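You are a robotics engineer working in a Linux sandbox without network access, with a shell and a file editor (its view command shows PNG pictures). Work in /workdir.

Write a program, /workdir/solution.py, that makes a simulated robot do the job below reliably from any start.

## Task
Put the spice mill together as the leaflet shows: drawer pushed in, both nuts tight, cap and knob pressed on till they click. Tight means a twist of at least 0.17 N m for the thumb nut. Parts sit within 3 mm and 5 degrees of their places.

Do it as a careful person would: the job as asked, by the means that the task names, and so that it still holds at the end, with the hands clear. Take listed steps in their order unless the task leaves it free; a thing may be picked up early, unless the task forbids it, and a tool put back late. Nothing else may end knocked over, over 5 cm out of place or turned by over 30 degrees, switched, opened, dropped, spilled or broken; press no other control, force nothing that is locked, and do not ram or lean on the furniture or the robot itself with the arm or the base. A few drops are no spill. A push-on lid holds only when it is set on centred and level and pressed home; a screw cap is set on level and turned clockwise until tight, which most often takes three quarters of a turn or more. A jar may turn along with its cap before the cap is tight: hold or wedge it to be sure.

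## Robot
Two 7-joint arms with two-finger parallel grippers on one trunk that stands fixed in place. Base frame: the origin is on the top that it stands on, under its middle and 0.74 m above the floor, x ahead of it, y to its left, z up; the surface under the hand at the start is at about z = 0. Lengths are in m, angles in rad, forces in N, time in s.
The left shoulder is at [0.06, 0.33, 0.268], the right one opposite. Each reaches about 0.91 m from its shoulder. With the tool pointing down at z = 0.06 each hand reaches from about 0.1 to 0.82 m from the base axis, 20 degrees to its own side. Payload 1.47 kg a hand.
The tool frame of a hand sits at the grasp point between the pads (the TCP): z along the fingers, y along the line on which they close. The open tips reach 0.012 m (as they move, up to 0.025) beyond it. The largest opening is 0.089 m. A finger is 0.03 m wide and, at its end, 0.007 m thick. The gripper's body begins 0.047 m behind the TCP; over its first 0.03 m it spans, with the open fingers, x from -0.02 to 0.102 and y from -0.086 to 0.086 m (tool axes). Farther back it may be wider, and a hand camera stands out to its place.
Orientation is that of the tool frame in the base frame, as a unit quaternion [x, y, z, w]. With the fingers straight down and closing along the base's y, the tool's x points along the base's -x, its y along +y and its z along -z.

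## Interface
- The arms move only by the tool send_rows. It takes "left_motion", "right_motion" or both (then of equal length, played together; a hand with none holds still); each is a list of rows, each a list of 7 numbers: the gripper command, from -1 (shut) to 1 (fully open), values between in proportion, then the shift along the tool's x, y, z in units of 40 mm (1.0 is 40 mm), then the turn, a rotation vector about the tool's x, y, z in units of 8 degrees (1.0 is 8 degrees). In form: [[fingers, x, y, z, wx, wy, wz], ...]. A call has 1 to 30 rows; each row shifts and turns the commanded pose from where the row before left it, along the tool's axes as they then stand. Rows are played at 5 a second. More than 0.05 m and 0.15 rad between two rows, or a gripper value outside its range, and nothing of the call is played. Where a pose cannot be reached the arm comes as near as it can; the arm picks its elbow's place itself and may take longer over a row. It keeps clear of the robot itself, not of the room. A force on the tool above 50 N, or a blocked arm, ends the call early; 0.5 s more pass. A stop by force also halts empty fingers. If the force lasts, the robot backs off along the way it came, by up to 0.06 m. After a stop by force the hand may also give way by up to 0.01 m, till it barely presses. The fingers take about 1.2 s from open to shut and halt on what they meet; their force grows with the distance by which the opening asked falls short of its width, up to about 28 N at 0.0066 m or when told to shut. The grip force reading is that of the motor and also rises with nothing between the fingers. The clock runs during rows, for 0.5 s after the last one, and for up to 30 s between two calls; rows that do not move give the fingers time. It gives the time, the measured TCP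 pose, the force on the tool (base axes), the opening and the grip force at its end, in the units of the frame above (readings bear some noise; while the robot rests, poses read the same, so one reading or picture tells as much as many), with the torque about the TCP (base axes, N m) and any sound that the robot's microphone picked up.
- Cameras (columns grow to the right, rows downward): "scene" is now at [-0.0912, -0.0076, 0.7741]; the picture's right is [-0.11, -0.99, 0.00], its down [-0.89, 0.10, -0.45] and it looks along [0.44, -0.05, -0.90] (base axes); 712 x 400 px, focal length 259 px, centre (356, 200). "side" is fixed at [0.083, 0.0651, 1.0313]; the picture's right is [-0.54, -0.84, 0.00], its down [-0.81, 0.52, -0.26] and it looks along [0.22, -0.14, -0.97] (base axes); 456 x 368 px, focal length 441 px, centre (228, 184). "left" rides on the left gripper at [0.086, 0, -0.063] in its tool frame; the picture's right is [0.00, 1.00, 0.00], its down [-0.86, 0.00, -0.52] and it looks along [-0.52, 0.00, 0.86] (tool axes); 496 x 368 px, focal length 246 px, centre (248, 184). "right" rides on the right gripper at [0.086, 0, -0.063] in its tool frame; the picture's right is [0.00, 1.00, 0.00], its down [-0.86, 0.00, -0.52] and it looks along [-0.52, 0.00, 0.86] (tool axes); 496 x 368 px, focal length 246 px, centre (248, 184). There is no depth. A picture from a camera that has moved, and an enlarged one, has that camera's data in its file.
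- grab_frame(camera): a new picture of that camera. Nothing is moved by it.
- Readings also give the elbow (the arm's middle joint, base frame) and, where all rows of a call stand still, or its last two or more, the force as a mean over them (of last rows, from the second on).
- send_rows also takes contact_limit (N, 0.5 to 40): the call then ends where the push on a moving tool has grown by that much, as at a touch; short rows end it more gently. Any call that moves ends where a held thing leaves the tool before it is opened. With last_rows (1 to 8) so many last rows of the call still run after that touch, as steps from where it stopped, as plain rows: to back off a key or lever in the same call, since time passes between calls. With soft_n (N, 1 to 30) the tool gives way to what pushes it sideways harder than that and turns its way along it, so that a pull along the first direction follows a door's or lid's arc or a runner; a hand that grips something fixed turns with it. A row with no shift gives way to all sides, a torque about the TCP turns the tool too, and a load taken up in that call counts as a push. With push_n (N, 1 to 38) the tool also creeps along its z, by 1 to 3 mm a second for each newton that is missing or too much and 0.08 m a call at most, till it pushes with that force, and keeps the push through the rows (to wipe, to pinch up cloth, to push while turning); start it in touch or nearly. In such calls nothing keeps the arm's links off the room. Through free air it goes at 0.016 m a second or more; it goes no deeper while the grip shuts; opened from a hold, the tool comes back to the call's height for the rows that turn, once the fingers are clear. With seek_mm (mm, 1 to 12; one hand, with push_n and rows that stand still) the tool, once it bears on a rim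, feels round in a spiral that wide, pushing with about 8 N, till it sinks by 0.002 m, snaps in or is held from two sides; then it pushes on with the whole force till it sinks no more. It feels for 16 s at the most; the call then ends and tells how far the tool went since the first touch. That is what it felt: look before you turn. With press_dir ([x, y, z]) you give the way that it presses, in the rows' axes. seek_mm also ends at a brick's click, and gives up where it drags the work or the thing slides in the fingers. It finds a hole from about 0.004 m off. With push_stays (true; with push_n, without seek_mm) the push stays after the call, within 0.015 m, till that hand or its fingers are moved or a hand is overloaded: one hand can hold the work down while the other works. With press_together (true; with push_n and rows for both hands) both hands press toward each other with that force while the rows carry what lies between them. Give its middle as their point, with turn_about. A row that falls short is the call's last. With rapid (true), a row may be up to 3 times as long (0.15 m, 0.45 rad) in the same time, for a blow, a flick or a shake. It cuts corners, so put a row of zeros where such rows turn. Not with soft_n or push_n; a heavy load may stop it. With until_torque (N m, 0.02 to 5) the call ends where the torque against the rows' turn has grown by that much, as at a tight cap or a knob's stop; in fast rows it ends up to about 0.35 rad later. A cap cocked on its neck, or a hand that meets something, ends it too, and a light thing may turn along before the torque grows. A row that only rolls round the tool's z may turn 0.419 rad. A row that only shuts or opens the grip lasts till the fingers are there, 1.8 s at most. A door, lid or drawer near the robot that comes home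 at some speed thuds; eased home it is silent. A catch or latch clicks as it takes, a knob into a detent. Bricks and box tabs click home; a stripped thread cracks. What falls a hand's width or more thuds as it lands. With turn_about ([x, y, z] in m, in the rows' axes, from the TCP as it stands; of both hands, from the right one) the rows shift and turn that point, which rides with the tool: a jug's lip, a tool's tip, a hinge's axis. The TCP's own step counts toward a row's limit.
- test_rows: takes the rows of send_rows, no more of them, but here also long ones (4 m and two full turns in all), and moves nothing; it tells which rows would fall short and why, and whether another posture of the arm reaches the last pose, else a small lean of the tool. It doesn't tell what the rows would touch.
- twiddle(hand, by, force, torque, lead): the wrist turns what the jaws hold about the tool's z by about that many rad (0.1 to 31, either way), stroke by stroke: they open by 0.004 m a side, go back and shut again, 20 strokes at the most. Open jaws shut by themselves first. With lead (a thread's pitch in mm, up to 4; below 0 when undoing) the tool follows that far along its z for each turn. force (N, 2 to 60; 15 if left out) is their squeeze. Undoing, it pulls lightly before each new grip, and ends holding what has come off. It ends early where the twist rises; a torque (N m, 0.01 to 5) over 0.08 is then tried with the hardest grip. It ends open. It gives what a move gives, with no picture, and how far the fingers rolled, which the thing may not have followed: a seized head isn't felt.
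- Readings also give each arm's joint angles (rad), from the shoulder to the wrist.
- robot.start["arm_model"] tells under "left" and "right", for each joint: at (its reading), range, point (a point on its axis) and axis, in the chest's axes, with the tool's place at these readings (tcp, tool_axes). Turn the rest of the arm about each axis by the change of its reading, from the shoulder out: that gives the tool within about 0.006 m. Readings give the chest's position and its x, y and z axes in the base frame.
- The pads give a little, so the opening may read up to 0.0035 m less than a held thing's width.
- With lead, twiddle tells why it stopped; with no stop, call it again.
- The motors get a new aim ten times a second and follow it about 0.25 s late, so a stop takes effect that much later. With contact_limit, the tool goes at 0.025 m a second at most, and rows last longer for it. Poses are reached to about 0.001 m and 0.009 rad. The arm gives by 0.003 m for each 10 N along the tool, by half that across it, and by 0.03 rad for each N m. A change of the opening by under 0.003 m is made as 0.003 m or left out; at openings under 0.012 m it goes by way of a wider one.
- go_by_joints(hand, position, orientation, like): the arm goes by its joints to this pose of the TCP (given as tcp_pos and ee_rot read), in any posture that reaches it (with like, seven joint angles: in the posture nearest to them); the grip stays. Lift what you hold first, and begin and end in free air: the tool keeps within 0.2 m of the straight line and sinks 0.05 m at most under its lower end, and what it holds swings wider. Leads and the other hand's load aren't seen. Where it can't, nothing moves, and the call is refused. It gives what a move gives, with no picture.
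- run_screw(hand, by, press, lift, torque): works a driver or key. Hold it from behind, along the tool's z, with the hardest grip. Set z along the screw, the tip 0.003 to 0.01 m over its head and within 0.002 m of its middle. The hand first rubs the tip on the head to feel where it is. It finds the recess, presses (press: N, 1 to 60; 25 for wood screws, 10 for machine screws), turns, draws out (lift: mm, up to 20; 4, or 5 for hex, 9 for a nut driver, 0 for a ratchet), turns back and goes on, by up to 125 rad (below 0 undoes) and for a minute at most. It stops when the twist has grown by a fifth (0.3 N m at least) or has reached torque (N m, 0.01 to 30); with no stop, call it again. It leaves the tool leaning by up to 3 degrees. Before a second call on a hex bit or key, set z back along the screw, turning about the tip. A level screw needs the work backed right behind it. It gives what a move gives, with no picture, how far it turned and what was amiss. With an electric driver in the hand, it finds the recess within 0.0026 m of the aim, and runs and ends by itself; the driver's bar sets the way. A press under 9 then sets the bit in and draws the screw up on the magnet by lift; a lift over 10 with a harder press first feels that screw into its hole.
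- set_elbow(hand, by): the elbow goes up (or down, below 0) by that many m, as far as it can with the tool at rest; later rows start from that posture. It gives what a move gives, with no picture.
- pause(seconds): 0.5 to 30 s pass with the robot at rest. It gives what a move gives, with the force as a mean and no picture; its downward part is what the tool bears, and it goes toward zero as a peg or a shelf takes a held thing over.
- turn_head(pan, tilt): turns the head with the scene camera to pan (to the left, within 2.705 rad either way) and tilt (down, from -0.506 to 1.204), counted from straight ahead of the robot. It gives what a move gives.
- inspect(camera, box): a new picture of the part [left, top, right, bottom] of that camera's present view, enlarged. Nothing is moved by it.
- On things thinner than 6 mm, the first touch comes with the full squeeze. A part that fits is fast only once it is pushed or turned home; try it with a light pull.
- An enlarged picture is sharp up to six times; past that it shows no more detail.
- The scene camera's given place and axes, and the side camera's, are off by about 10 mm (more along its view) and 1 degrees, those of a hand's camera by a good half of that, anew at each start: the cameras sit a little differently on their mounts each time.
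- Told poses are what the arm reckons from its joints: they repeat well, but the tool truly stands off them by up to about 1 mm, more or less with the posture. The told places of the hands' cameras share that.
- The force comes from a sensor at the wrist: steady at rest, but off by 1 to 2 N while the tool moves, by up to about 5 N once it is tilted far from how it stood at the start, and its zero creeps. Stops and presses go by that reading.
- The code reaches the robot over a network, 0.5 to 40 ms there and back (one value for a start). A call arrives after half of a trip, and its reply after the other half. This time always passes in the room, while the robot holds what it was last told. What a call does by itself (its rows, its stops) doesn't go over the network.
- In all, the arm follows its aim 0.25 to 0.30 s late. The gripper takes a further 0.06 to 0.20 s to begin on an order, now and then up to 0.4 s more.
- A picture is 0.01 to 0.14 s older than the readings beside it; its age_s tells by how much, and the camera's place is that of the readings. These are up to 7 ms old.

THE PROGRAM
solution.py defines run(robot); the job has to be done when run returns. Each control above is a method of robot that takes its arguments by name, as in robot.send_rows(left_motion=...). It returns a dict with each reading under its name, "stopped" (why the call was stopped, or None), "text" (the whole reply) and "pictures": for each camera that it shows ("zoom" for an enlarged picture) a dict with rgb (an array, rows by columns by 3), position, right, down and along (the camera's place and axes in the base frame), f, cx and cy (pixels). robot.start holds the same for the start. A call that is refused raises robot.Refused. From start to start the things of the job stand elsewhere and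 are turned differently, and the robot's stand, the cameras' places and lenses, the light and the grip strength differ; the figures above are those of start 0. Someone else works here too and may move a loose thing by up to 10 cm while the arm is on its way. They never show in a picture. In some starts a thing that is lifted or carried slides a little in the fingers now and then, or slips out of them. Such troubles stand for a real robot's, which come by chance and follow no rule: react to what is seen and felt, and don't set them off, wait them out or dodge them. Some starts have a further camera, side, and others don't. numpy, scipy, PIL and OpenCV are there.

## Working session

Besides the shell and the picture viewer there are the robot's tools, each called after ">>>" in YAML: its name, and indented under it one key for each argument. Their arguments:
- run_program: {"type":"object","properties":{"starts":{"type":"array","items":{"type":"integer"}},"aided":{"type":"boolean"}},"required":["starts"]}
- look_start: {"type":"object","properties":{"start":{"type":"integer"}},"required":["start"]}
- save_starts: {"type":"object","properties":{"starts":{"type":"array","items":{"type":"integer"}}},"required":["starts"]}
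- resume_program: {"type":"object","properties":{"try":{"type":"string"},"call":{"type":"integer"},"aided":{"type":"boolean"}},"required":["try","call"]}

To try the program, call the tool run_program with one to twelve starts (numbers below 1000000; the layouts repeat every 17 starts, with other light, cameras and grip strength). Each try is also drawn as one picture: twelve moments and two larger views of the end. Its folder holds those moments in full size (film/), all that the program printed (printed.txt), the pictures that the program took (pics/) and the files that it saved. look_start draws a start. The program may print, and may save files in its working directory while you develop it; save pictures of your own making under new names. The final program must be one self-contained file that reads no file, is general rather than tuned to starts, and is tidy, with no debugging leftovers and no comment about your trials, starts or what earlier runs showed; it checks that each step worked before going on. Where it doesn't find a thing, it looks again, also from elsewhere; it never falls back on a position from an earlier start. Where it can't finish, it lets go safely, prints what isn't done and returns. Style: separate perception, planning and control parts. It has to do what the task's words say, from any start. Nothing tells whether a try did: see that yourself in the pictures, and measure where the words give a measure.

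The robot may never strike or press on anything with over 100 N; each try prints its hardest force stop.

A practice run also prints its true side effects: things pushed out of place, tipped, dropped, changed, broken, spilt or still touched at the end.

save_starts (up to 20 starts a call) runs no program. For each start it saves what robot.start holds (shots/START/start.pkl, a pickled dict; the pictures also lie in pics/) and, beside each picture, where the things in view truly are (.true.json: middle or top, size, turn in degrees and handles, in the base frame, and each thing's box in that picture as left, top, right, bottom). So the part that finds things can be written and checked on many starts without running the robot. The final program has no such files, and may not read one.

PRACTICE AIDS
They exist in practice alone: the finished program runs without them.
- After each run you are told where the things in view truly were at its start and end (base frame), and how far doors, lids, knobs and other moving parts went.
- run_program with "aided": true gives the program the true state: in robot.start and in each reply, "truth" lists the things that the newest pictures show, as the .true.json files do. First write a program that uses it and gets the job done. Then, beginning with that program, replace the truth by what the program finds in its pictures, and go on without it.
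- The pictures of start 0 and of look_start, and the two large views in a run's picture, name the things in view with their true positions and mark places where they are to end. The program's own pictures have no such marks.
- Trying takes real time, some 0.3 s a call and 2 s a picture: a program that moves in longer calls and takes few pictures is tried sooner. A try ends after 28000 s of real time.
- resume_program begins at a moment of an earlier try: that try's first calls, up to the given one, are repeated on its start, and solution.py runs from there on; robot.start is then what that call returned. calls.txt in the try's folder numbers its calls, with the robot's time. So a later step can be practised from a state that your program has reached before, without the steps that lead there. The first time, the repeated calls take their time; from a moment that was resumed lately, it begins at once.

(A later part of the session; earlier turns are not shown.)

```bash
cd /workdir && cat src/o_control.py src/p_mover.py
```

```text
# ======================================================================================
# Control: the robot's hands and head
# ======================================================================================
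class Setback(Exception):
    """Something went wrong that a new try may mend."""


class NoWay(Setback):
    """An arm cannot get to where it is wanted."""


def plain(values):
    return [float(value) for value in values]


class Hand:
    """One arm. Its aim is the commanded pose of the tool; its load is a thing in the tool's frame."""

    def __init__(self, rig, side, chain, start):
        self.rig, self.side, self.chain, self.camera = rig, side, chain, Camera(0.005, 0.01)
        self.read(start)
        self.aim, self.asked, self.load, self.width = self.pose, WIDEST, None, 0.0
        self.stance = self.source = None
        self.lens = View.of(self.camera, [[start["pictures"][side]]], [])
        self.mount = self.pose.inverse() * self.lens.told

    def read(self, reply):
        if self.side + "_tcp_pos" in reply:
            position, quaternion, self.force, self.torque, self.joints, opening = (
                np.array(reply[f"{self.side}_{name}"], float)
                for name in ("tcp_pos", "ee_rot", "force", "moment", "joint angles", "opening"))
            self.pose, self.opening = Pose(position, Rotation.from_quat(quaternion).as_matrix()), float(opening)

    @property
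    def held(self):
        return Thing.of(self.load.kind, self.pose * self.load.pose)

    @property
    def grasp(self):
        return Grasp(self.load.pose.inverse(), self.width)

    @property
    def twist(self):
        return self.chain.twist(self.joints)

    def holds(self, width):
        """Whether the shut fingers stand as they would on something of this width."""
        return max(width - 5 * MM, 0.6 * MM) < self.opening < width + 3.5 * MM

    def finish(self, reply, goal):
        """Take note of how a move ended; returns why it was stopped, if it was."""
        stopped, off = reply["stopped"], self.pose.step_to(goal)
        fell_short = not stopped and (norm(off[:3]) > (8 + 0.6 * norm(self.force)) * MM or norm(off[3:]) > 0.12)
        self.aim = self.pose if stopped or fell_short else goal
        if self.load and self.opening < max(0.6 * self.width - 3 * MM, 0.6 * MM):
            lost, self.load = self.load, None
            raise Setback(f"the {lost.kind.name} slipped out of the fingers")
        if fell_short:
            raise Setback("the arm fell short")
        return stopped

    def motion(self, poses):
        """The rows that lead from the aim through the poses."""
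        return {self.side + "_motion": [
            plain([2 * self.asked / WIDEST - 1, *a.local(b.p) / 0.04, *turn_vector(a.R.T @ b.R) / (8 * DEG)])
            for a, b in zip([self.aim, *poses], poses)]}

    def can_follow(self, poses):
        return "fall short" not in self.rig.call("test_rows", **self.motion(poses))["text"]

    def play(self, poses, **options):
        """Send the tool through the poses, one row each."""
        for first in range(0, len(poses), 30):
            some = poses[first:first + 30]
            if stopped := self.finish(self.rig.call("send_rows", **self.motion(some), **options), some[-1]):
                return stopped
        return None

    def line(self, goal, step, angle=0.12):
        way = self.aim.step_to(goal)
        count = int(max(norm(way[:3]) / step, norm(way[3:]) / angle)) + 1
        return [self.aim.stepped(way * (k + 1) / count) for k in range(count)]

    def along(self, curve, step=42 * MM, angle=0.135):
        """Poses in even steps along a curve that is given as many poses."""
        curve = [self.aim, *curve]
        ways = [a.step_to(b) for a, b in zip(curve, curve[1:])]
        run = np.cumsum([0] + [max(norm(way[:3]) / step, norm(way[3:]) / angle, 1e-6) for way in ways])
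        marks = np.interp(np.linspace(0, run[-1], int(run[-1]) + 2)[1:-1], run, np.arange(len(run)))
        return [curve[int(mark)].stepped(ways[int(mark)] * (mark % 1)) for mark in marks] + curve[-1:]

    def goal_for(self, target):
        """The aim that brings the tool to the target, should it stand clearly off its aim now."""
        off = self.pose.step_to(self.aim)
        return target.stepped(off * np.repeat([norm(off[:3]) > 2 * MM, norm(off[3:]) > 0.02], 3))

    def follow(self, poses):
        if stopped := self.play(poses):
            raise Setback(stopped)

    def move(self, target, step=25 * MM):
        self.follow(self.line(self.goal_for(target), step))

    def nudge(self, by, step=25 * MM):
        self.follow(self.line(self.aim.shifted(by), step))

    def feel(self, target, limit=3.0, step=2 * MM):
        """Go toward the target till something is touched; tells whether it was."""
        return bool(self.play(self.line(self.goal_for(target), step), contact_limit=limit))

    def creep(self, target, step):
        """Go to the target, where nothing should be touched on the way."""
        if self.feel(target, 4, step) and norm(self.pose.p - target.p) > 4 * MM:
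            raise Setback("the hand met something on its way")

    def roll(self, angle, step=0.4, **options):
        """Turn the tool about its own axis."""
        count = int(abs(angle) / step) + 1
        return self.play([self.aim * level((0, 0, 0), angle * (k + 1) / count) for k in range(count)], **options)

    def swing(self, target, joints):
        reply = self.rig.call("go_by_joints", hand=self.side, position=plain(target.p),
                              orientation=plain(Rotation.from_matrix(target.R).as_quat()), like=plain(joints))
        if stopped := self.finish(reply, target):
            raise Setback(stopped)

    def anchor(self, joints):
        """Raise the elbow if it has sunk below that of the given joints, and tell the robot the aim afresh."""
        if self.chain.elbow(self.joints)[2] < self.chain.elbow(joints)[2] - 8 * MM:
            self.rig.call("set_elbow", hand=self.side, by=0.2)
        with contextlib.suppress(Setback):
            self.swing(self.aim, self.joints)

    def set_opening(self, opening):
        if opening != self.asked:
            self.asked, self.load = min(opening, WIDEST), None
            self.play([self.aim] * (3 if opening == 0 else 1))

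    def look(self, points, margin):
        """An enlarged view of what lies about the points."""
        self.rig.call("pause", seconds=0.5)
        self.lens.told = self.pose * self.mount
        pixels = self.lens.project((np.reshape(points, (-1, 1, 3)) + CUBE * margin * 0.7).reshape(-1, 3))
        size = np.array(self.lens.rgb.shape[1::-1])
        low, high = np.clip(pixels.min(0), 0, size), np.clip(pixels.max(0), 0, size)
        extent = size * np.clip(((high - low) / size).max(), 1 / 6, 1)
        corner = np.clip((low + high - extent) / 2, 0, size - extent)
        return self.rig.view(self.side, corner, extent)


class Rig:
    """The robot as a whole, and the sounds that it has heard."""

    def __init__(self, robot):
        start = robot.start
        chest = Pose(start["chest position"], orthonormal(np.array(start["chest axes"]).T))
        self.robot, self.sounds, self.head = robot, "", Camera(0.01, 0.017)
        self.hands = {side: Hand(self, side, Chain(start["arm_model"][side], chest), start) for side in SIDES}
        self.sizes = {name: np.array(picture["rgb"].shape[1::-1]) for name, picture in start["pictures"].items()}

    def call(self, control, **arguments):
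        try:
            reply = getattr(self.robot, control)(**arguments)
        except self.robot.Refused as refusal:
            raise Setback(str(refusal)) from None
        for hand in self.hands.values():
            hand.read(reply)
        self.sounds += str(reply.get("heard") or "")
        return reply

    def view(self, name, corner, extent, columns=1, rows=1):
        """What a camera sees, from enlarged pictures of the given extent that are laid side by side."""
        corner, extent = np.rint(corner).astype(int), np.floor(extent).astype(int)
        tiles = [[self.call("inspect", camera=name, box=np.r_[corner + extent * [c, r], corner + extent * [c + 1, r + 1]]
                            .clip(0, np.tile(self.sizes[name], 2)).tolist())["pictures"]["zoom"]
                  for c in range(columns)] for r in range(rows)]
        body = []
        for side, hand in self.hands.items():
            body += [Thing(finger_mesh(hand.opening), hand.pose), *hand.chain.body(hand.joints)[:5]]
            if side != name:
                body += [empty_hand(hand.opening).body(hand.pose), *hand.chain.body(hand.joints)[5:]]
        return View.of(self.hands[name].camera if name in self.hands else self.head, tiles, body)

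    def head_view(self, tilt):
        self.call("turn_head", pan=0.0, tilt=tilt)
        size = self.sizes["scene"]
        return self.view("scene", size * [1 / 8, 1 / 4], size / 4, 3, 2)

    def wide_view(self, side):
        self.call("pause", seconds=0.5)
        return self.view(side, (0, 0), self.sizes[side] / 2, 2, 2)
# ======================================================================================
# Control: going to stances, taking parts up, and working them in
# ======================================================================================
PECKS = [heading(angle)[:2] * radius * MM for radius, count in ((0, 1), (0.9, 5), (1.8, 8))
         for angle in radius + np.arange(count) * 2 * np.pi / count]
GIVE = 0.2 * MM  # how far the tool yields to each newton from the side


class Mover:
    """Moves one arm at a time; the other waits at its side."""

    def __init__(self, rig, planner):
        self.rig, self.planner, self.scene = rig, planner, planner.scene

    @contextlib.contextmanager
    def relying_on(self, stance):
        """A setback in this block rules the stance out."""
        try:
            yield
        except Setback:
            self.planner.bar(stance)
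            raise

    def go(self, hand, stance):
        """Take a hand to the start of a stance; tells whether there was a route."""
        is_empty = stance.opening is not None and not hand.load
        if is_empty:
            hand.set_opening(min(hand.asked, max(stance.opening, 15 * MM)))
        for up, across, down in self.planner.routes(hand.side, hand.joints, hand.opening, hand.load, stance):
            if hand.can_follow([hand.aim.raised(up), *across[::-len(across) // 18][::-1], *stance.poses[::-1]]):
                break
        else:
            return False
        hand.stance = None
        if up:
            hand.nudge(up * EZ, 30 * MM)
        hand.follow(hand.along(across))
        if down:
            hand.nudge(-down * EZ, 20 * MM)
        hand.anchor(stance.joints)
        hand.stance = stance
        if is_empty:
            hand.set_opening(stance.opening)
        return True

    def park(self, hand):
        rest = self.planner.rests[hand.side]
        if norm(hand.pose.step_to(rest.tool)) > 0.03 and not self.go(hand, rest):
            rises = np.arange(rest.tool.p[2] + 0.03 - hand.pose.p[2], 0, -0.05)
            hand.nudge(next((rise for rise in rises if hand.can_follow([hand.aim.raised(rise)])), 0) * EZ)
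            hand.swing(rest.tool, rest.joints)
        elif np.abs(hand.joints - rest.joints).max() > 1:
            hand.swing(rest.tool, rest.joints)
        hand.stance = rest

    def travel(self, stance):
        """Bring a hand to where the way of a stance begins, and return that hand."""
        if not stance:
            raise NoWay("there is no room for the hand")
        hand, self.planner.busy = self.rig.hands[stance.side], stance.side
        for other in self.rig.hands.values():
            if other is not hand:
                self.park(other)
        with self.relying_on(stance):
            if not self.go(hand, stance):
                self.park(hand)
                if not self.go(hand, stance):
                    raise NoWay("there is no free way for the arm")
        return hand

    def withdraw(self, hand):
        """Go back along the way of the hand's stance; without a load, let go of whatever is gripped."""
        stance = hand.stance
        if stance and stance.way:
            if not hand.load:
                hand.set_opening(stance.opening)
            corner, start = stance.poses[-2:]
            for goal, leg in ((corner, unit(stance.way[-2])), (start, unit(start.p - corner.p))):
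                if (left := (goal.p - hand.pose.p) @ leg) > 2 * MM:
                    hand.nudge(left * leg, 12 * MM)

    def close_in(self, hand, tool):
        """Feel the way from the start of the hand's stance to a tool pose."""
        with self.relying_on(hand.stance):
            hand.creep(tool.shifted(hand.stance.way[-2]), 5 * MM)
            hand.creep(tool, 3.5 * MM)

    def grip(self, hand, width):
        hand.set_opening(0)
        if not hand.holds(width):
            self.planner.bar(hand.stance)
            raise Setback("the fingers did not shut on the part")

    def pick(self, hand, thing, grasp):
        self.close_in(hand, thing.pose * grasp.pose)
        self.grip(hand, grasp.width)
        self.scene.loose.remove(thing)
        hand.load, hand.width, hand.source = grasp.load(thing.kind), grasp.width, hand.stance
        self.withdraw(hand)

    def release(self, hand, among):
        """Let go of the load, which then counts among the given things, and go straight up from it."""
        thing, stance = hand.held, hand.stance
        among.append(thing)
        hand.set_opening(stance.opening)
        if unit(stance.way[0]) @ EZ < 0.5:
            hand.stance = Stance(hand.side, hand.pose, [0.04 * EZ, 0.08 * EZ], hand.joints, stance.opening)
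        self.withdraw(hand)
        return thing

    def put_down(self, stance):
        hand = self.travel(stance)
        if not hand.feel(stance.poses[1], 4, 5 * MM):
            hand.feel(stance.tool, 3, 3 * MM)
        return self.release(hand, self.scene.loose)

    def work_in(self, hand, tool, out, limit=3.0, overrun=2.5 * MM, slack=3.5 * MM):
        """Feel the load home to a tool pose against the direction out: yield to its guides, peck round on an edge."""
        across = turn_between(EZ, out)[:, :2]
        calm, best, offset = hand.force, np.inf, np.zeros(2)
        for _ in range(24):
            hand.feel(tool.shifted(across @ offset - overrun * out), limit)
            left, aside = (hand.pose.p - tool.p) @ out, (hand.force - calm) @ across
            if left < slack:
                return
            if left < best - MM:
                best, centre, pecks, yields = left, offset, iter(PECKS), 0
            if norm(aside) > 1.7 and yields < 3:
                offset = centre = (hand.pose.p - tool.p) @ across + GIVE * aside
                yields += 1
            elif (peck := next(pecks, None)) is not None:
                offset = centre + peck
            else:
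                break
            hand.nudge(2 * MM * out)
            hand.feel(tool.shifted(across @ offset + (left + 2 * MM) * out), limit)
        raise Setback(f"the {hand.load.kind.name} does not go into its place")

    def come_clear(self):
        """After a setback: back out, and put what is held where it was taken from, or else on a free spot."""
        for hand in self.rig.hands.values():
            self.withdraw(hand)
            if hand.load and self.planner.is_barred(hand.side, hand.source.tool):
                self.put_down(self.planner.laying_down(hand.side, hand.held, hand.grasp) or hand.source)
            elif hand.load:
                self.put_down(hand.source)
```

```bash
cd /workdir && cat src/q_lookout.py
```

```text
# ======================================================================================
# Control: looking
# ======================================================================================
SEEN = 0.4  # the agreement from which a thing counts as seen
HEAD_TILT = 1.12


class Lookout:
    """Takes the cameras where they are needed, and keeps the scene up to date."""

    def __init__(self, rig, mover):
        self.rig, self.mover, self.planner, self.scene = rig, mover, mover.planner, mover.scene
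        self.mill_lost, self.set_ups, self.is_set_up = False, 0, False

    def overview(self, overlooks):
        """Wide views of the table: the head's, then the hands'."""
        for hand in self.rig.hands.values():
            self.mover.park(hand)
        views = [self.rig.head_view(HEAD_TILT)]
        for side, overlook in itertools.product(SIDES, overlooks):
            self.mover.travel(self.planner.in_the_open(side, *overlook))
            views.append(self.rig.wide_view(side))
        return views

    def hand_at_viewpoint(self, thing, earlier, sides):
        """Bring a hand to where it sees the thing; a viewpoint that it does not get to is ruled out by the mover."""
        for _ in range(4):
            with contextlib.suppress(NoWay):
                return self.mover.travel(self.planner.viewpoint(thing, earlier, sides))
        return None

    def close_views(self, thing, margin, sides=(SIDES, SIDES), shown=None):
        views = []
        for choice in sides:
            if hand := self.hand_at_viewpoint(thing, [view.pose.p for view in views], choice):
                views.append(hand.look((shown or thing).corners, margin))
        if not views:
            raise NoWay(f"no camera can get near the {thing.kind.name}")
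        return views

    def calibrate(self, hand):
        """Learn how the hand's camera sits, from its own fingers."""
        before, tries = dict(vars(hand.camera)), []
        for stance in filter(None, (self.planner.over_board(hand.side, along) for along in (0.2, 0.11, 0.27))):
            self.mover.travel(stance)
            sightings = []
            for opening in (55 * MM, 20 * MM):
                hand.set_opening(opening)
                fingers = Thing.of(Kind("fingers", finger_mesh(hand.opening), (0, 0, 0), 15), hand.pose)
                view = hand.look(fingers.corners, 3 * MM)
                view.body = []
                sightings.append((fingers, view))
            vars(hand.camera).update(before)
            tries.append((calibrate_on_fingers(hand.camera, sightings), dict(vars(hand.camera))))
            if tries[-1][0] > 0.72:
                break
        vars(hand.camera).update(max(tries, key=lambda entry: entry[0], default=(0, before))[1])

    def set_up(self):
        """Find what stands on the table, and correct the cameras by it."""
        scene, hands = self.scene, list(self.rig.hands.values())
        scene.__init__()
        for camera in [self.rig.head] + [hand.camera for hand in hands]:
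            camera.__init__(*camera.doubt[::3])
        self.set_ups += 1
        head, *views = wide = self.overview(OVERLOOKS[:self.set_ups])
        frame = list(scene.fixed)
        board = self.required(find_level(CUTTING_BOARD, views, frame), "board")
        balance_colours(wide, board, frame)
        scene.fixed.append(board)
        for hand in hands[::-1]:
            self.calibrate(hand)
        case = self.required(find_level(CASE, views, scene.things), "case")
        scene.mill.append(case)
        board.pose = self.required(find_level(CUTTING_BOARD, views, frame + [case], [board.middle]), "board").pose
        aim_camera(head, [case, board], frame)
        scene.fixed += filter(None, find_surroundings(board, wide, scene.things))

        close = self.close_views(case, 15 * MM, [["left"], ["left"], ["right"], ["right"]])
        doubt = level_doubt(0.01, 0.05)
        adjust([(case, close + views, doubt, 0.6 * MM), (board, views, doubt, 0.6 * MM)], scene.things, 8 * MM,
               [hand.camera for hand in hands])
        face_case(case, close, scene.without(case))
        self.required(agreement(case, close, scene.things)[0] > SEEN, "case")
        adjust([(thing, [head], np.repeat([0.3 * MM, 0.001], 3), 0.3 * MM) for thing in (case, board)], scene.things,
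               6 * MM, [self.rig.head])
        adjust([(thing, wide, doubt, 0.5 * MM) for thing in scene.fixed[len(frame):]], scene.things, 6 * MM)
        self.find_parts(wide)
        self.is_set_up = True
        if scene.missing():
            self.review(2)

    @staticmethod
    def required(found, name):
        if not found:
            raise Setback(f"the {name} was not found")
        return found

    def find_parts(self, views, thorough=False, barred=()):
        """Look in the views for the parts that are not accounted for, but not where the barred ones seemed to be."""
        for kind in sorted(self.scene.missing(), key=SEARCH_ORDER.index):
            thing = find_part(kind, views, self.scene.things, thorough, barred)
            if thing and agreement(thing, views, self.scene.things)[0] > 0.3:
                self.scene.loose.append(thing)

    def take_stock(self):
        """Look the table over again, and from more places if a part is missing."""
        if self.is_set_up:
            self.review(1)
            if self.scene.missing():
                self.review(2)

    def review(self, places, barred=()):
        """Look from so many places with each hand: follow the mill, forget what is gone, find what is missing."""
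        scene, views = self.scene, self.overview(OVERLOOKS[:places])
        mill = scene.whole_mill()
        adjust([(mill, views, level_doubt(5 * MM, 0.05), 0.5 * MM)], scene.fixed, 6 * MM)
        if self.mill_lost or agreement(mill, views, scene.fixed + scene.loose)[0] < SEEN:
            mill = self.required(find_level(mill.kind, views, scene.fixed), "mill")
            face_case(mill, views, scene.fixed)
            scene.move_mill(mill.pose)
            self.mill_lost = False
        shares = [agreement(thing, views, scene.things) for thing in scene.loose]
        scene.loose = [thing for thing, (share, length) in zip(scene.loose, shares) if share > SEEN or length < 0.02]
        self.find_parts(views, places > 1, barred)

    def examine(self, thing):
        """Fit a loose part from close by; forget it if it is not there."""
        try:
            share = refit_part(thing, self.close_views(thing, 12 * MM + 0.5 * thing.kind.radius), self.scene.without(thing))
        except NoWay:
            share = 0.0
        if share < SEEN:
            self.scene.loose.remove(thing)
        return share >= SEEN

    def get(self, kind, near):
        """A loose part of the kind, seen from close by. If there is none it is sought, each time from more places."""
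        barred = []
        for search in range(5):
            if search:
                self.review(search, barred if search < 4 else ())
            for thing in sorted((t for t in self.scene.loose if t.kind is kind), key=lambda t: norm(t.middle - near)):
                seeming = copy.copy(thing)
                if self.examine(thing):
                    return thing
                barred.append(seeming)
        raise Setback(f"the {kind.name} was not found")

    def confirm(self, hand, thing):
        """See from the hand that is about to take a part that it is still there, and just where."""
        view, others, before = hand.look(thing.corners, 10 * MM), self.scene.without(thing), thing.pose
        is_level = abs(before.R[2, 2]) > 0.9999
        doubt = level_doubt(MM, 0.02) if is_level else doubt_about(thing, thing.middle, [0.7 * MM] * 3, [0.02] * 3)
        adjust([(thing, [view], doubt, 0.2 * MM)], others, 2 * MM)
        share, length = agreement(thing, [view], others)
        if share < 0.8 * SEEN and length > 0.02:
            self.scene.loose.remove(thing)
            raise Setback(f"the {thing.kind.name} is no longer where it was")

    def check_load(self, hand):
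        """See how the part lies in the fingers."""
        held = hand.held
        if refit_load(held, hand.pose, hand.look(held.corners, 8 * MM), self.scene.things) < 0.7 * SEEN:
            raise Setback(f"the {held.kind.name} does not lie well in the fingers")
        hand.load = Thing.of(held.kind, hand.pose.inverse() * held.pose)

    def follow_mill(self, mill, views, others):
        if refit_mill(mill, views, self.scene.fixed + self.scene.loose + others) < SEEN:
            self.mill_lost = True
            raise Setback("the mill is no longer where it was")
        self.scene.move_mill(mill.pose)

    def check_mill(self, hand):
        """See from this hand just where the mill stands, if enough of it is in sight."""
        mill, held = self.scene.whole_mill(), [hand.held] if hand.load else []
        view = hand.look(mill.corners, 0)
        if agreement(mill, [view], self.scene.fixed + self.scene.loose + held)[1] > 0.25:
            self.follow_mill(mill, [view], held)

    def inspect_mill(self, *parts):
        """Fit parts of the mill anew, against the rest of it. Returns the agreement of the first."""
        scene, rest = self.scene, self.scene.whole_mill(but=parts[0])
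        views = self.close_views(parts[0], 0, shown=scene.whole_mill())
        apart = [] if parts[0] is scene.case else [parts[0]]
        self.follow_mill(rest, views, apart)
        for view in views:
            steady(view, rest, scene.fixed + scene.loose + apart)
        for thing in parts:
            if thing.kind is DRAWER:
                refit_drawer(thing, scene.case, views, scene.without(thing))
            elif thing.kind is SPINDLE:
                adjust([(thing, views, np.r_[[0.2 * MM] * 3, 0.03, 0.03, 1e-3], 0.15 * MM)], scene.things, 4 * MM)
            elif thing.kind is not CASE:
                adjust([(thing, views, doubt_about(thing, thing.middle, [2 * MM] * 3, [0.04] * 3), 0.15 * MM)],
                       scene.things, 4 * MM)
        return agreement(parts[0], views, scene.things)[0]
```

```bash
cd /workdir && cat src/r_job.py
```

```text
# ======================================================================================
# The job
# ======================================================================================
LEAD, TIGHT, TIGHT_ENOUGH = 1 * MM, 0.235, 0.195  # the nuts' thread, and their twists in N m
TRIES = 7


class Job:
    def __init__(self, robot):
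        self.rig, self.scene = Rig(robot), Scene()
        self.planner = Planner({side: hand.chain for side, hand in self.rig.hands.items()}, self.scene)
        self.mover = Mover(self.rig, self.planner)
        self.lookout = Lookout(self.rig, self.mover)

    def steps(self):
        drawer, spindle, ring, hopper, first_nut, second_nut, wheel, crank, cap, knob = SEATS
        return [("look the table over", self.lookout.set_up),
                ("turn the case to face the robot", self.turn_case),
                ("put the drawer in", self.mount, drawer),
                ("push the drawer home", self.push_drawer, drawer),
                ("put the spindle in", self.mount, spindle),
                ("put the burr ring in", self.mount, ring),
                ("put the hopper on", self.mount, hopper),
                ("start the first nut", self.mount, first_nut),
                ("tighten the first nut", self.tighten, first_nut),
                ("start the second nut", self.mount, second_nut),
                ("tighten the second nut", self.tighten, second_nut),
                ("put the setting wheel on", self.mount, wheel),
                ("put the crank on", self.mount_crank, crank),
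                ("put the cap on", self.mount, cap),
                ("press the cap till it clicks", self.press_cap),
                ("put the knob on", self.mount, knob),
                ("press the knob till it clicks", self.pinch_knob)]

    def run(self):
        steps = self.steps()
        while steps and self.attempt(*steps[0]):
            steps.pop(0)
        self.stand_clear()
        print("Not done: " + "; ".join(step[0] for step in steps) if steps else "The spice mill is put together.")

    def attempt(self, name, step, *arguments):
        """Do a step; after a setback come clear and try again."""
        for tried in range(TRIES):
            try:
                if tried:
                    self.mover.come_clear()
                    self.lookout.take_stock()
                step(*arguments)
                self.planner.barred = []
                return True
            except Setback as setback:
                print(f"Trying to {name}: {setback}.")
        return False

    def stand_clear(self):
        for _ in range(3):
            try:
                self.mover.come_clear()
                for hand in self.rig.hands.values():
                    self.mover.park(hand)
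                    hand.set_opening(WIDEST)
                return
            except Setback as setback:
                print(f"Trying to stand clear: {setback}.")

    # ---- Getting hold of parts

    def take(self, thing, transfer):
        hand = self.mover.travel(transfer.take)
        self.lookout.confirm(hand, thing)
        self.mover.pick(hand, thing, transfer.grasp)
        return hand

    def carry(self, thing, transfer):
        self.take(thing, transfer)
        self.mover.put_down(transfer.leave)

    def shift(self, thing, sweep=()):
        """Lay a part on a free spot, upright if that can be done; tells whether there was a way."""
        planner = self.planner
        transfer = planner.at_a_pinch(lambda: planner.shifting(thing, True, sweep) or planner.shifting(thing, False, sweep))
        if transfer:
            self.carry(thing, transfer)
        return bool(transfer)

    def clear(self, sweep, keep=None, also_free=()):
        """Move loose parts out of a sweep."""
        for thing in self.planner.in_the_way(sweep, [thing for thing in self.scene.loose if thing is not keep]):
            if self.lookout.examine(thing) and self.planner.in_the_way(sweep, [thing]):
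                if not self.shift(thing, [*sweep, *also_free]):
                    raise Setback(f"the {thing.kind.name} is in the way and cannot be taken")

    def make_room(self, thing):
        """When there is no way to take a part: allow the stances that were ruled out, or move a neighbour off."""
        if self.planner.barred:
            self.planner.barred = []
            return
        for other in sorted(self.scene.loose, key=lambda other: norm(other.middle - thing.middle))[1:3]:
            if norm(other.middle - thing.middle) < 0.12 and self.lookout.examine(other) and self.shift(other):
                return
        raise Setback(f"there is no way to take the {thing.kind.name}")

    def fetch(self, seat):
        """Take up the part for a seat, with the way there cleared. Returns the hand and its stance at the seat."""
        for _ in range(6):
            thing = self.lookout.get(seat.kind, self.scene.place_of(seat).p)
            transfer = self.planner.next_move(thing, seat)
            if not transfer:
                self.make_room(thing)
            elif not transfer.mounts:
                self.carry(thing, transfer)
            else:
                sweep = self.planner.sweep(transfer.leave, transfer.grasp.load(seat.kind))
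                self.clear(sweep, thing, self.planner.sweep(transfer.take))
                return self.take(thing, transfer), transfer.leave
        raise Setback(f"the {seat.kind.name} cannot be brought to lie well")

    # ---- Putting parts on

    def present(self, hand, seat, stance):
        """Hold the load before its seat and look at both. Returns the tool's pose that sets it on."""
        for _ in range(3):
            self.mover.travel(stance)
            self.lookout.check_load(hand)
            self.lookout.check_mill(hand)
            tool = min((self.scene.place_of(seat) * level(seat.short, yaw) * hand.grasp.pose for yaw in seat.yaws),
                       key=lambda pose: norm(stance.tool.step_to(pose)[3:]))
            off = stance.tool.step_to(tool)
            if norm(off[:3]) < 7 * MM + norm(seat.short) * (seat.kind is not DRAWER) and norm(off[3:]) < 8 * DEG:
                return tool
            stance = self.planner.seating(seat, hand.side, hand.grasp, self.planner.rooms(self.scene.things)[hand.side])
        raise Setback(f"the {seat.kind.name} keeps sliding in the fingers")

    def set_on(self, hand, seat, tool):
        way = self.scene.place_of(seat).R @ (seat.way - seat.short)
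        out, mover = unit(way), self.mover
        if seat.kind is HOPPER:
            over_studs = tool.raised(22 * MM)
            led = self.scene.on_spindle(over_studs * hand.load.pose) * hand.load.pose.inverse()
            hand.creep(led.shifted(way - 22 * MM * EZ), 5 * MM)
            mover.work_in(hand, led, out, overrun=0)
            hand.feel(over_studs)
        else:
            hand.creep(tool.shifted(way), 5 * MM)
        if seat.kind is DRAWER:
            mover.work_in(hand, tool, out, limit=4, overrun=0)
        elif seat.kind is KNOB:
            mover.work_in(hand, tool, out, limit=2, overrun=0)
        elif seat.kind is NUT:
            mover.work_in(hand, tool, out, slack=6 * MM)
            self.start_thread(hand)
        else:
            mover.work_in(hand, tool, out)
        if seat.kind is CAP:
            self.rig.sounds = ""
            hand.feel(hand.pose.raised(-9 * MM), 16, 1.5 * MM)
            hand.nudge(4 * MM * EZ)

    def start_thread(self, hand):
        """Turn the nut on its stud under a light push, and pull to see that the thread has caught."""
        axis, roll, first = hand.held.pose.p, min(hand.stance.roll, TWIST_LIMIT - hand.twist, 3.9), hand.aim.raised(-0.6 * MM)
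        hand.follow([first.turned(-angle * EZ, axis).raised(-angle * LEAD / (2 * np.pi)) for angle in np.arange(0, roll, 0.13)])
        calm = hand.force[2]
        hand.nudge(2.5 * MM * EZ)
        if hand.force[2] > calm - 2.5:
            raise Setback("the nut's thread has not caught")
        hand.nudge(-2 * MM * EZ)

    def mount(self, seat):
        hand, stance = self.fetch(seat)
        for tries_left in (2, 1, 0):
            tool = self.present(hand, seat, stance)
            try:
                self.set_on(hand, seat, tool)
                break
            except Setback:
                if not hand.load or not tries_left:
                    raise
                stance = hand.stance
                self.mover.withdraw(hand)
        thing = self.mover.release(hand, self.scene.mill)
        if seat.kind is CAP and self.clicks():
            thing.pose = self.scene.place_of(seat)
        elif seat.kind not in (DRAWER, NUT):
            self.verify(thing, seat)

    def verify(self, thing, seat):
        """See that a part sits at its seat, or is ready to be pressed there. If not, it counts as loose again."""
        bearer = SPINDLE if seat.kind in (RING, HOPPER, WHEEL, CRANK) else CRANK if seat.kind in (CAP, KNOB) else None
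        short = norm(seat.short)
        for _ in range(2):
            share = self.lookout.inspect_mill(thing, *[other for other in self.scene.mill if other.kind is bearer])
            off = self.scene.place_of(seat).local(thing.pose.p)
            if share > 0.7 * SEEN and norm(off[:2]) < 3 * MM and off[2] < short + 2.5 * MM and thing.pose.tilt < 7 * DEG:
                thing.pose = thing.pose.raised(0 if short else -off[2])
                return
        self.scene.mill.remove(thing)
        self.scene.loose.append(thing)
        raise Setback(f"the {seat.kind.name} is not seen at its place")

    # ---- The steps that are more than putting on

    def turn_case(self):
        """Turn the case on the board if its front faces away, so that the drawer cannot go in."""
        for _ in range(3):
            if self.planner.drawer_can_go_in(self.scene.case.pose):
                return
            stance = self.lookout.required(self.planner.turning_case(), "way to turn the case")
            self.clear(stance.sweep)
            hand = self.mover.travel(stance)
            self.lookout.check_mill(hand)
            self.mover.close_in(hand, self.scene.case.pose * stance.grasp.pose)
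            self.mover.grip(hand, stance.grasp.width)
            self.lookout.mill_lost = True
            hand.nudge(5.5 * MM * EZ, 2 * MM)
            for tool, _ in stance.sweep[1:]:
                hand.follow(hand.line(Pose(np.r_[tool.p[:2], hand.aim.p[2]], tool.R), 5 * MM, 0.07))
            hand.feel(hand.pose.raised(-8 * MM), 12, 1.5 * MM)
            self.scene.move_mill(level(np.r_[(hand.pose * stance.grasp.pose.inverse()).p[:2], CASE.floor],
                                       (hand.pose * stance.grasp.pose.inverse()).yaw))
            hand.stance = Stance(hand.side, hand.pose, stance.way, hand.joints, stance.opening)
            self.mover.withdraw(hand)
            self.lookout.inspect_mill(self.scene.case)
            self.lookout.mill_lost = False
        raise Setback("the case does not come round")

    def push_drawer(self, seat):
        """Take the drawer by its knob, lift its front, which sinks while it stands out, and push it home."""
        drawer = self.scene.first(DRAWER)
        for _ in range(3):
            if self.lookout.inspect_mill(drawer) < 0.7 * SEEN:
                raise Setback("the drawer is not seen in the case")
            place, knob = self.scene.place_of(seat), drawer.pose(DRAWER_KNOB)
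            if norm(knob - place(DRAWER_KNOB)) < 2.2 * MM:
                return
            transfer = self.lookout.required(self.planner.pushing(knob), "way to the drawer")
            self.clear(self.planner.sweep(transfer.take) + self.planner.sweep(transfer.leave))
            hand, home, inward = self.mover.travel(transfer.take), transfer.leave.tool, place.R @ EY
            self.mover.close_in(hand, transfer.take.tool)
            self.mover.grip(hand, DRAWER_KNOB_WIDTH)
            hand.feel(home.shifted((hand.pose.p - home.p) @ inward * inward), 6, 3 * MM)
            hand.feel(home.shifted(-4 * MM * inward), 6, 4 * MM)
            hand.feel(home.shifted(3 * MM * inward), 4, 1.5 * MM)
            drawer.pose, hand.stance = place.shifted(hand.pose.p - home.p), transfer.leave
            self.mover.withdraw(hand)
        raise Setback("the drawer is not home")

    def tighten(self, seat):
        """Run the nut down stroke by stroke, then turn it on in small steps till it is tight."""
        nut = min((t for t in self.scene.mill if t.kind is NUT), key=lambda t: norm(t.pose.p - self.scene.place_of(seat).p))
        stance = self.planner.screwing(seat, nut)
        hand, width = self.mover.travel(stance), HANDLES[NUT][0].width
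        self.lookout.check_mill(hand)
        place = self.scene.place_of(seat)
        first = Pose(np.r_[place.p[:2], stance.tool.p[2]], stance.tool.R)
        self.mover.close_in(hand, first)
        begin, stroke = hand.twist, min(stance.roll, TWIST_LIMIT - hand.twist)
        for _ in range(int(8 * 2 * np.pi / stroke) + 1):
            self.mover.grip(hand, width)
            stopped = hand.roll(stroke, until_torque=0.1)
            hand.set_opening(stance.opening)
            hand.roll(begin - hand.twist)
            if stopped:
                break
        hand.move(first)
        nut.pose = place
        calm, twist = hand.torque[2], 0.0
        self.mover.grip(hand, width)
        for _ in range(10):
            hand.roll(8 * DEG, 4 * DEG)
            twist = max(twist, hand.torque[2] - calm)
            if twist > TIGHT:
                break
        self.mover.withdraw(hand)
        self.lookout.inspect_mill(nut)
        if twist < TIGHT_ENOUGH or nut.pose.p[2] - place.p[2] > 2.5 * MM:
            raise Setback("the nut is not tight")

    def square_spindle(self):
        """Grip the spindle's square from one side after another till the fingers lie flat, and turn it in line."""
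        spindle = self.scene.first(SPINDLE)
        yaws = self.scene.case.pose.yaw + np.arange(4) * np.pi / 2
        stance = self.planner.gripping(spindle.pose(SPINDLE_SQUARE - 2.5 * MM * EZ), 7 * MM, yaws, [spindle], [9 * MM])
        hand = self.mover.travel(stance)
        self.lookout.check_mill(hand)
        self.mover.close_in(hand, self.scene.on_spindle(stance.tool))
        step = -np.sign(hand.twist) * 28 * DEG
        for steps in range(5):
            hand.set_opening(0)
            if hand.opening < 7.8 * MM:
                hand.roll(-steps * step, 0.2)
                break
            hand.set_opening(stance.opening)
            hand.roll(step)
        self.mover.withdraw(hand)

    def mount_crank(self, seat):
        self.square_spindle()
        self.mount(seat)

    def clicks(self):
        return self.rig.sounds.count("snap") - self.rig.sounds.count("pop")

    def press_cap(self, clicks=1):
        """Press on the cap with shut fingers, unless it has clicked."""
        if self.clicks() < clicks:
            cap = self.scene.first(CAP)
            stance = self.planner.gripping(cap.pose(18 * MM * EZ), 0, CLOCK, [cap], [0])
            hand = self.mover.travel(stance)
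            self.mover.close_in(hand, stance.tool)
            hand.feel(stance.tool.raised(-15 * MM), 27, 1.5 * MM)
            self.mover.withdraw(hand)
        if self.clicks() < clicks:
            raise Setback("the cap has not clicked")

    def pinch_knob(self):
        """Squeeze the knob onto the crank, which could not bear a push from above, and turn the crank to its place."""
        crank, knob, case = self.scene.first(CRANK), self.scene.first(KNOB), self.scene.case
        stance = self.planner.pinching(crank, knob)
        hand = self.mover.travel(stance)
        self.mover.close_in(hand, stance.tool)
        self.mover.grip(hand, KNOB_STACK)
        off = wrap(case.pose.yaw - crank.pose.yaw) * EZ
        if norm(off) > DEG:
            hand.follow(hand.line(hand.aim.turned(off, crank.pose.p), 3 * MM))
            crank.pose = crank.pose.turned(off)
        knob.pose = self.scene.place_of(SEATS[-1])
        self.mover.withdraw(hand)
        self.lookout.inspect_mill(crank, knob)
        if "pop" in self.rig.sounds:
            self.press_cap(2)
        if self.clicks() < 2:
            raise Setback("the knob has not clicked")
        if abs(wrap(case.pose.yaw - crank.pose.yaw)) > 3 * DEG:
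            raise Setback("the crank does not point along the case")


def run(robot):
    Job(robot).run()
```

```bash
cd /workdir && cat dev/L; dev/L 043_start3 "put the setting wheel" 220 | head -150
```

```text
#!/bin/bash
# L run [from-pattern] : compact log
f=$(ls -d /workdir/runs/$1 2>/dev/null || ls -d /workdir/runs/$1*)/log.txt
awk -v p="${2:-.}" '$0~p{s=1} s' $f | grep -v '   find ' | sed -E 's/ +/ /g; s/\[ /[/g; s/ 0\.[0-9]s$//; s/ \]/]/g' | cut -c1-${3:-200}
[571 932] STEP put the setting wheel on cpu 135
[583 948] examine setting wheel 0.66 at [459.5 158.7 15.9] E[-0.5 0.7 -0.1] merit 20
[583 948] plan mount w33 take(l t0 az91 o49 [459.5 158.7 36.9]) leave(l t0 az15 o45 [379.8 20.6 166.6]) c1.1 1.9s
[589 956] confirm setting wheel 0.76 at [459.6 158.9 15.9] E[-0.4 0.9 -0.1] len 168 moved [0.1 0.2 -0.]
[591 961] feel (4, 0.0035) touch off [-0.4 -0.5 6.1] dF [0. 0.2 1.2]
[591 961] PRINT Trying to put the setting wheel on: the hand met something on its way.
[636 1000] examine setting wheel 0.77 at [436.8 178. 15.9] E[-0.2 0. -0.1] merit 22
[636 1000] plan mount w33 take(l t0 az31 o41 [436.8 178. 37.9]) leave(l t0 az15 o45 [379.8 20.6 167.6]) c1.6 1.1s
[642 1007] confirm setting wheel 0.78 at [437.1 178. 15.9] E[0.1 0. -0.1] len 167 moved [0.3 -0. -0.]
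[645 1014] shut 33.9
[652 1020] load setting wheel 0.63 at [379.8 20.4 223.1] E[-0.2 -0.6 0.1] moved [0. 0.2 0.1] [-0.1 -0. -0.]
[654 1021] mill 0.76 moved [0.1 -0.1 -0.1] E[-0.3 0.5 -0.4] dyaw 0.1
[656 1029] feel (3.0,) touch off [0.1 0.3 2.6] dF [0. -0.1 0.7]
[669 1044] mill 0.73 moved [-0.3 0.2 0.] E[-0.6 0.7 -0.4] dyaw 0.2 1.2s
[669 1044] inspect setting wheel 0.77 case-frame [-0.4 -0.2 129.7] E[-0.8 0.1 -0.2]
[669 1044] inspect spindle 0.77 case-frame [0.3 0.4 51.] E[-0.1 0.5 -0.4] yaw -160.0
[669 1044] STEP put the crank on cpu 148
[669 1044] gripping l t0 az0 o16 [380. 20.6 178.3]
[675 1054] mill 0.78 moved [0.1 -0.5 -0.1] E[-0.5 0.2 -0.4] dyaw 0.1
[678 1061] shut 7.2 179.0
[679 1061] roll 0.00 Mz -0.010 F [1. 2.4 0.1] z 178.7 q7 0.76
[696 1083] examine crank 0.83 at [427.3 -257.6 24.7] E[-1.7 0.4 -0.3] dyaw 0.0 merit 59
[696 1083] plan mount w22 take(r t0 az88 o38 [418.3 -218.7 41.4]) leave(r t0 az75 o34 [380. 20. 179.]) c1.1 3.5s
[702 1092] confirm crank 0.85 at [427.7 -256.9 24.6] E[-1.3 1.1 -0.4] dyaw -0.1 len 347 moved [0.4 0.7 -0.]
[705 1098] shut 22.9
[712 1105] load crank 0.66 at [380. -20. 232.2] E[-1. 1. -0.8] dyaw -0.2 moved [-0.2 -0.6 -0.1] [0. 0.1 0.2]
[714 1106] mill 0.71 moved [-0.7 0.3 0.1] E[-1.2 0.5 -0.4] dyaw 0.2
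[716 1114] feel (3.0,) touch off [0. 0.7 3.] dF [0.4 0.7 1.4]
[729 1126] mill 0.71 moved [-0.4 0.1 -0.1] E[-1.6 0.6 -0.4] dyaw 0.1 1.2s
[729 1126] inspect crank 0.75 case-frame [-0.1 -0. 137.7] E[-1.6 0.4 0.1] tilt 2.1/3 dyaw -0.2
[729 1126] inspect spindle 0.75 case-frame [0.3 0.4 51.] E[-1.2 -0.5 -0.4] yaw 180.0
[729 1126] STEP put the cap on cpu 157
[739 1139] uneven 0.027 frontal 0.78
[739 1139] uneven 0.016 frontal 0.78
[739 1139] examine cap 0.80 at [413.1 -375.6 8.] E[-0.9 0.4 0.] merit 25
[739 1139] plan mount w20 take(r t0 az-7 o36 [413.1 -375.6 27.5]) leave(r t0 az105 o32 [378.8 20.5 189.1]) c1.2
[745 1147] confirm cap 0.98 at [413.5 -375.6 8.] E[-0.5 0.4 -0.] len 87 moved [0.4 0. -0.]
[748 1154] shut 20.0
[755 1162] load cap 0.79 at [377.8 20.4 225.2] E[-1.2 -0.6 -2.8] tilt 0.5/0 moved [-0. -0.7 2.6] [0.3 -0.3 -0.]
[757 1164] mill 0.71 moved [-0.1 0.3 0.] E[-1.7 0.9 -0.4] dyaw 0.2
[760 1171] HEARD snap
[760 1171] feel (16, 0.0015) free off [1.1 0.4 7.6] dF [-3. -3. 13.5]
[764 1176] STEP press the cap till it clicks cpu 160
[764 1176] STEP put the knob on cpu 160
[778 1190] examine knob 0.75 at [80.7 243.4 14.2] E[-1.3 -0.6 1.2] tilt 78.9/80 merit 27 1.1s
[778 1190] plan mount w30 take(r t50 az-164 o46 [98.5 237.9 34.8]) leave(r t29 az46 o42 [391. -50.3 194.4]) c3.8 5.2s
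[783 1204] TEST 22 right hand would fall short: row 21, 22 (row 21: the arm would meet the robot's body; short by 0.014 m and 0.0 rad; no clear posture reaches the last pose from here)
[784 1204] TEST 22 right hand would fall short: row 18, 19, 20, 21, 22 (row 18: the arm would meet the other arm; short by 0.022 m and 0.052 rad; no clear posture reaches the last pose from here)
[785 1204] TEST 21 right hand would fall short: row 20, 21 (row 20: the arm would meet the robot's body; short by 0.014 m and 0.0 rad; no clear posture reaches the last pose from here)
[786 1204] TEST 21 right hand would fall short: row 17, 18, 19, 20, 21 (row 17: the arm would meet the other arm; short by 0.019 m and 0.035 rad; no clear posture reaches the last pose from here)
[786 1204] NOROUTE right [-0.23, -0.72, -0.27, 2.18, -0.18, 1.66, -0.45] -> [1.21, 0.54, -0.02, 1.82, 0.97, 1.19, -2.63] r t50 az-164 o46 [98.5 237.9 34.8]
[787 1204] TEST 22 right hand would fall short: row 21, 22 (row 21: the arm would meet the robot's body; short by 0.014 m and 0.0 rad; no clear posture reaches the last pose from here)
[788 1204] TEST 22 right hand would fall short: row 18, 19, 20, 21, 22 (row 18: the arm would meet the other arm; short by 0.022 m and 0.052 rad; no clear posture reaches the last pose from here)
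[789 1204] TEST 21 right hand would fall short: row 20, 21 (row 20: the arm would meet the robot's body; short by 0.014 m and 0.0 rad; no clear posture reaches the last pose from here)
[790 1204] TEST 21 right hand would fall short: row 17, 18, 19, 20, 21 (row 17: the arm would meet the other arm; short by 0.019 m and 0.035 rad; no clear posture reaches the last pose from here)
[790 1204] NOROUTE right [-0.23, -0.72, -0.27, 2.18, -0.18, 1.66, -0.45] -> [1.21, 0.54, -0.02, 1.82, 0.97, 1.19, -2.63] r t50 az-164 o46 [98.5 237.9 34.8]
[790 1204] PRINT Trying to put the knob on: there is no free way for the arm.
[831 1234] examine knob 0.75 at [80.7 242.7 14.9] E[-1.3 -1.3 1.9] tilt 79.4/80 merit 27 1.1s
[831 1234] plan mount w30 take(l t51 az-164 o46 [98.7 237.3 35.3]) leave(l t30 az31 o42 [393.8 -53.9 194.3]) c4.1 1.6s
[832 1234] TEST 18 left hand would fall short: row 18 (row 18: the arm would meet the robot's body; short by 0.012 m and 0.0 rad; no clear posture reaches the last pose from here; it does with the tool turned by [0.0, 0.
[833 1234] TEST 18 left hand would fall short: row 18 (row 18: the arm would meet the robot's body; short by 0.012 m and 0.0 rad; no clear posture reaches the last pose from here; it does with the tool turned by [0.0, 0.
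[834 1234] TEST 19 left hand would fall short: row 19 (row 19: the arm would meet the robot's body; short by 0.011 m and 0.0 rad; no clear posture reaches the last pose from here; it does with the tool turned by [0.0, 0.
[835 1234] TEST 20 left hand would fall short: row 20 (row 20: the arm would meet the robot's body; short by 0.012 m and 0.0 rad; no clear posture reaches the last pose from here; it does with the tool turned by [0.0, 0.
[836 1234] TEST 21 left hand would fall short: row 21 (row 21: the arm would meet the robot's body; short by 0.011 m and 0.0 rad; no clear posture reaches the last pose from here; it does with the tool turned by [0.0, 0.
[836 1234] NOROUTE left [1.51, -1.06, 0.16, 2.93, 0.06, 1.46, -0.39] -> [0.6, -0.28, 0.02, 2.84, 0.3, 1.44, -2.6] l t51 az-164 o46 [98.7 237.3 35.3]
[841 1245] TEST 18 left hand would fall short: row 18 (row 18: the arm would meet the robot's body; short by 0.012 m and 0.0 rad; no clear posture reaches the last pose from here; it does with the tool turned by [0.0, 0.
[842 1245] TEST 23 left hand would fall short: row 23 (row 23: the arm would meet the robot's body; short by 0.012 m and 0.0 rad; no clear posture reaches the last pose from here; it does with the tool turned by [0.0, 0.
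[843 1245] TEST 23 left hand would fall short: row 23 (row 23: the arm would meet the robot's body; short by 0.012 m and 0.0 rad; no clear posture reaches the last pose from here; it does with the tool turned by [0.0, 0.
[844 1245] TEST 21 left hand would fall short: row 21 (row 21: the arm would meet the robot's body; short by 0.012 m and 0.0 rad; no clear posture reaches the last pose from here; it does with the tool turned by [0.0, 0.
[845 1245] TEST 19 left hand would fall short: row 19 (row 19: the arm would meet the robot's body; short by 0.012 m and 0.0 rad; no clear posture reaches the last pose from here; it does with the tool turned by [0.0, 0.
[845 1245] NOROUTE left [-0.28, -0.71, -0.24, 2.19, -0.16, 1.65, -0.48] -> [0.6, -0.28, 0.02, 2.84, 0.3, 1.44, -2.6] l t51 az-164 o46 [98.7 237.3 35.3]
[845 1245] PRINT Trying to put the knob on: there is no free way for the arm.
[886 1275] examine knob 0.76 at [80.6 243.3 14.4] E[-1.4 -0.7 1.4] tilt 79.2/80 merit 27 1.0s
[886 1275] plan None 13.0s
[897 1298] examine knob 0.76 at [80.6 243.1 14.4] E[-1.4 -0.9 1.4] tilt 78.9/80 merit 27 1.0s
[897 1298] plan mount w30 take(r t50 az-164 o46 [98.4 237.7 35.]) leave(r t29 az46 o42 [391. -50.3 194.4]) c3.8 3.0s
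[902 1309] TEST 22 right hand would fall short: row 21, 22 (row 21: the arm would meet the robot's body; short by 0.011 m and 0.0 rad; no clear posture reaches the last pose from here)
[903 1309] TEST 22 right hand would fall short: row 18, 21, 22 (row 18: the arm would meet the other arm; short by 0.026 m and 0.07 rad; no clear posture reaches the last pose from here)
[904 1309] TEST 20 right hand would fall short: row 19, 20 (row 19: the arm would meet the robot's body; short by 0.012 m and 0.0 rad; no clear posture reaches the last pose from here)
[905 1309] TEST 21 right hand would fall short: row 17, 20, 21 (row 17: the arm would meet the other arm; short by 0.021 m and 0.035 rad; no clear posture reaches the last pose from here)
[905 1309] NOROUTE right [-0.21, -0.72, -0.28, 2.18, -0.19, 1.66, -0.44] -> [1.21, 0.54, -0.02, 1.82, 0.96, 1.2, -2.63] r t50 az-164 o46 [98.4 237.7 35.]
[906 1309] TEST 22 right hand would fall short: row 21, 22 (row 21: the arm would meet the robot's body; short by 0.011 m and 0.0 rad; no clear posture reaches the last pose from here)
[907 1309] TEST 22 right hand would fall short: row 18, 21, 22 (row 18: the arm would meet the other arm; short by 0.026 m and 0.07 rad; no clear posture reaches the last pose from here)
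[908 1309] TEST 20 right hand would fall short: row 19, 20 (row 19: the arm would meet the robot's body; short by 0.012 m and 0.0 rad; no clear posture reaches the last pose from here)
[909 1309] TEST 21 right hand would fall short: row 17, 20, 21 (row 17: the arm would meet the other arm; short by 0.021 m and 0.035 rad; no clear posture reaches the last pose from here)
[909 1309] NOROUTE right [-0.21, -0.72, -0.28, 2.18, -0.19, 1.66, -0.44] -> [1.21, 0.54, -0.02, 1.82, 0.96, 1.2, -2.63] r t50 az-164 o46 [98.4 237.7 35.]
[909 1309] PRINT Trying to put the knob on: there is no free way for the arm.
[950 1342] examine knob 0.77 at [80.6 242.9 14.6] E[-1.4 -1.1 1.6] tilt 79.2/80 merit 27 1.1s
[950 1342] plan mount w30 take(l t50 az-164 o46 [98.5 237.4 35.1]) leave(l t30 az31 o42 [393.8 -53.9 194.3]) c4.1 1.5s
[951 1342] TEST 18 left hand would fall short: row 18 (row 18: the arm would meet the robot's body; short by 0.013 m and 0.0 rad; no clear posture reaches the last pose from here; it does with the tool turned by [0.0, 0.
[952 1342] TEST 18 left hand would fall short: row 18 (row 18: the arm would meet the robot's body; short by 0.013 m and 0.0 rad; no clear posture reaches the last pose from here; it does with the tool turned by [0.0, 0.
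[953 1342] TEST 23 left hand would fall short: row 23 (row 23: the arm would meet the robot's body; short by 0.013 m and 0.0 rad; no clear posture reaches the last pose from here; it does with the tool turned by [0.0, 0.
[954 1342] TEST 20 left hand would fall short: row 20 (row 20: the arm would meet the robot's body; short by 0.013 m and 0.0 rad; no clear posture reaches the last pose from here; it does with the tool turned by [0.0, 0.
[955 1342] TEST 20 left hand would fall short: row 20 (row 20: the arm would meet the robot's body; short by 0.013 m and 0.0 rad; no clear posture reaches the last pose from here; it does with the tool turned by [0.0, 0.
[955 1342] NOROUTE left [1.41, -1.07, 0.25, 2.92, 0.13, 1.47, -0.47] -> [0.6, -0.29, 0.02, 2.84, 0.3, 1.44, -2.59] l t50 az-164 o46 [98.5 237.4 35.1]
[960 1352] TEST 23 left hand would fall short: row 23 (row 23: the arm would meet the robot's body; short by 0.013 m and 0.0 rad; no clear posture reaches the last pose from here; it does with the tool turned by [0.0, 0.
[961 1352] TEST 23 left hand would fall short: row 23 (row 23: the arm would meet the robot's body; short by 0.013 m and 0.0 rad; no clear posture reaches the last pose from here; it does with the tool turned by [0.0, 0.
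[962 1352] TEST 23 left hand would fall short: row 23 (row 23: the arm would meet the robot's body; short by 0.013 m and 0.0 rad; no clear posture reaches the last pose from here; it does with the tool turned by [0.0, 0.
[963 1352] TEST 22 left hand would fall short: row 22 (row 22: the arm would meet the robot's body; short by 0.013 m and 0.0 rad; no clear posture reaches the last pose from here; it does with the tool turned by [0.0, 0.
[964 1352] TEST 19 left hand would fall short: row 19 (row 19: the arm would meet the robot's body; short by 0.013 m and 0.0 rad; no clear posture reaches the last pose from here; it does with the tool turned by [0.0, 0.
[964 1352] NOROUTE left [-0.34, -0.7, -0.21, 2.19, -0.14, 1.64, -0.5] -> [0.6, -0.29, 0.02, 2.84, 0.3, 1.44, -2.59] l t50 az-164 o46 [98.5 237.4 35.1]
[964 1352] PRINT Trying to put the knob on: there is no free way for the arm.
[966 1356] PRINT Not done: put the knob on; press the knob till it clicks
[966 1356] END cpu 200
```

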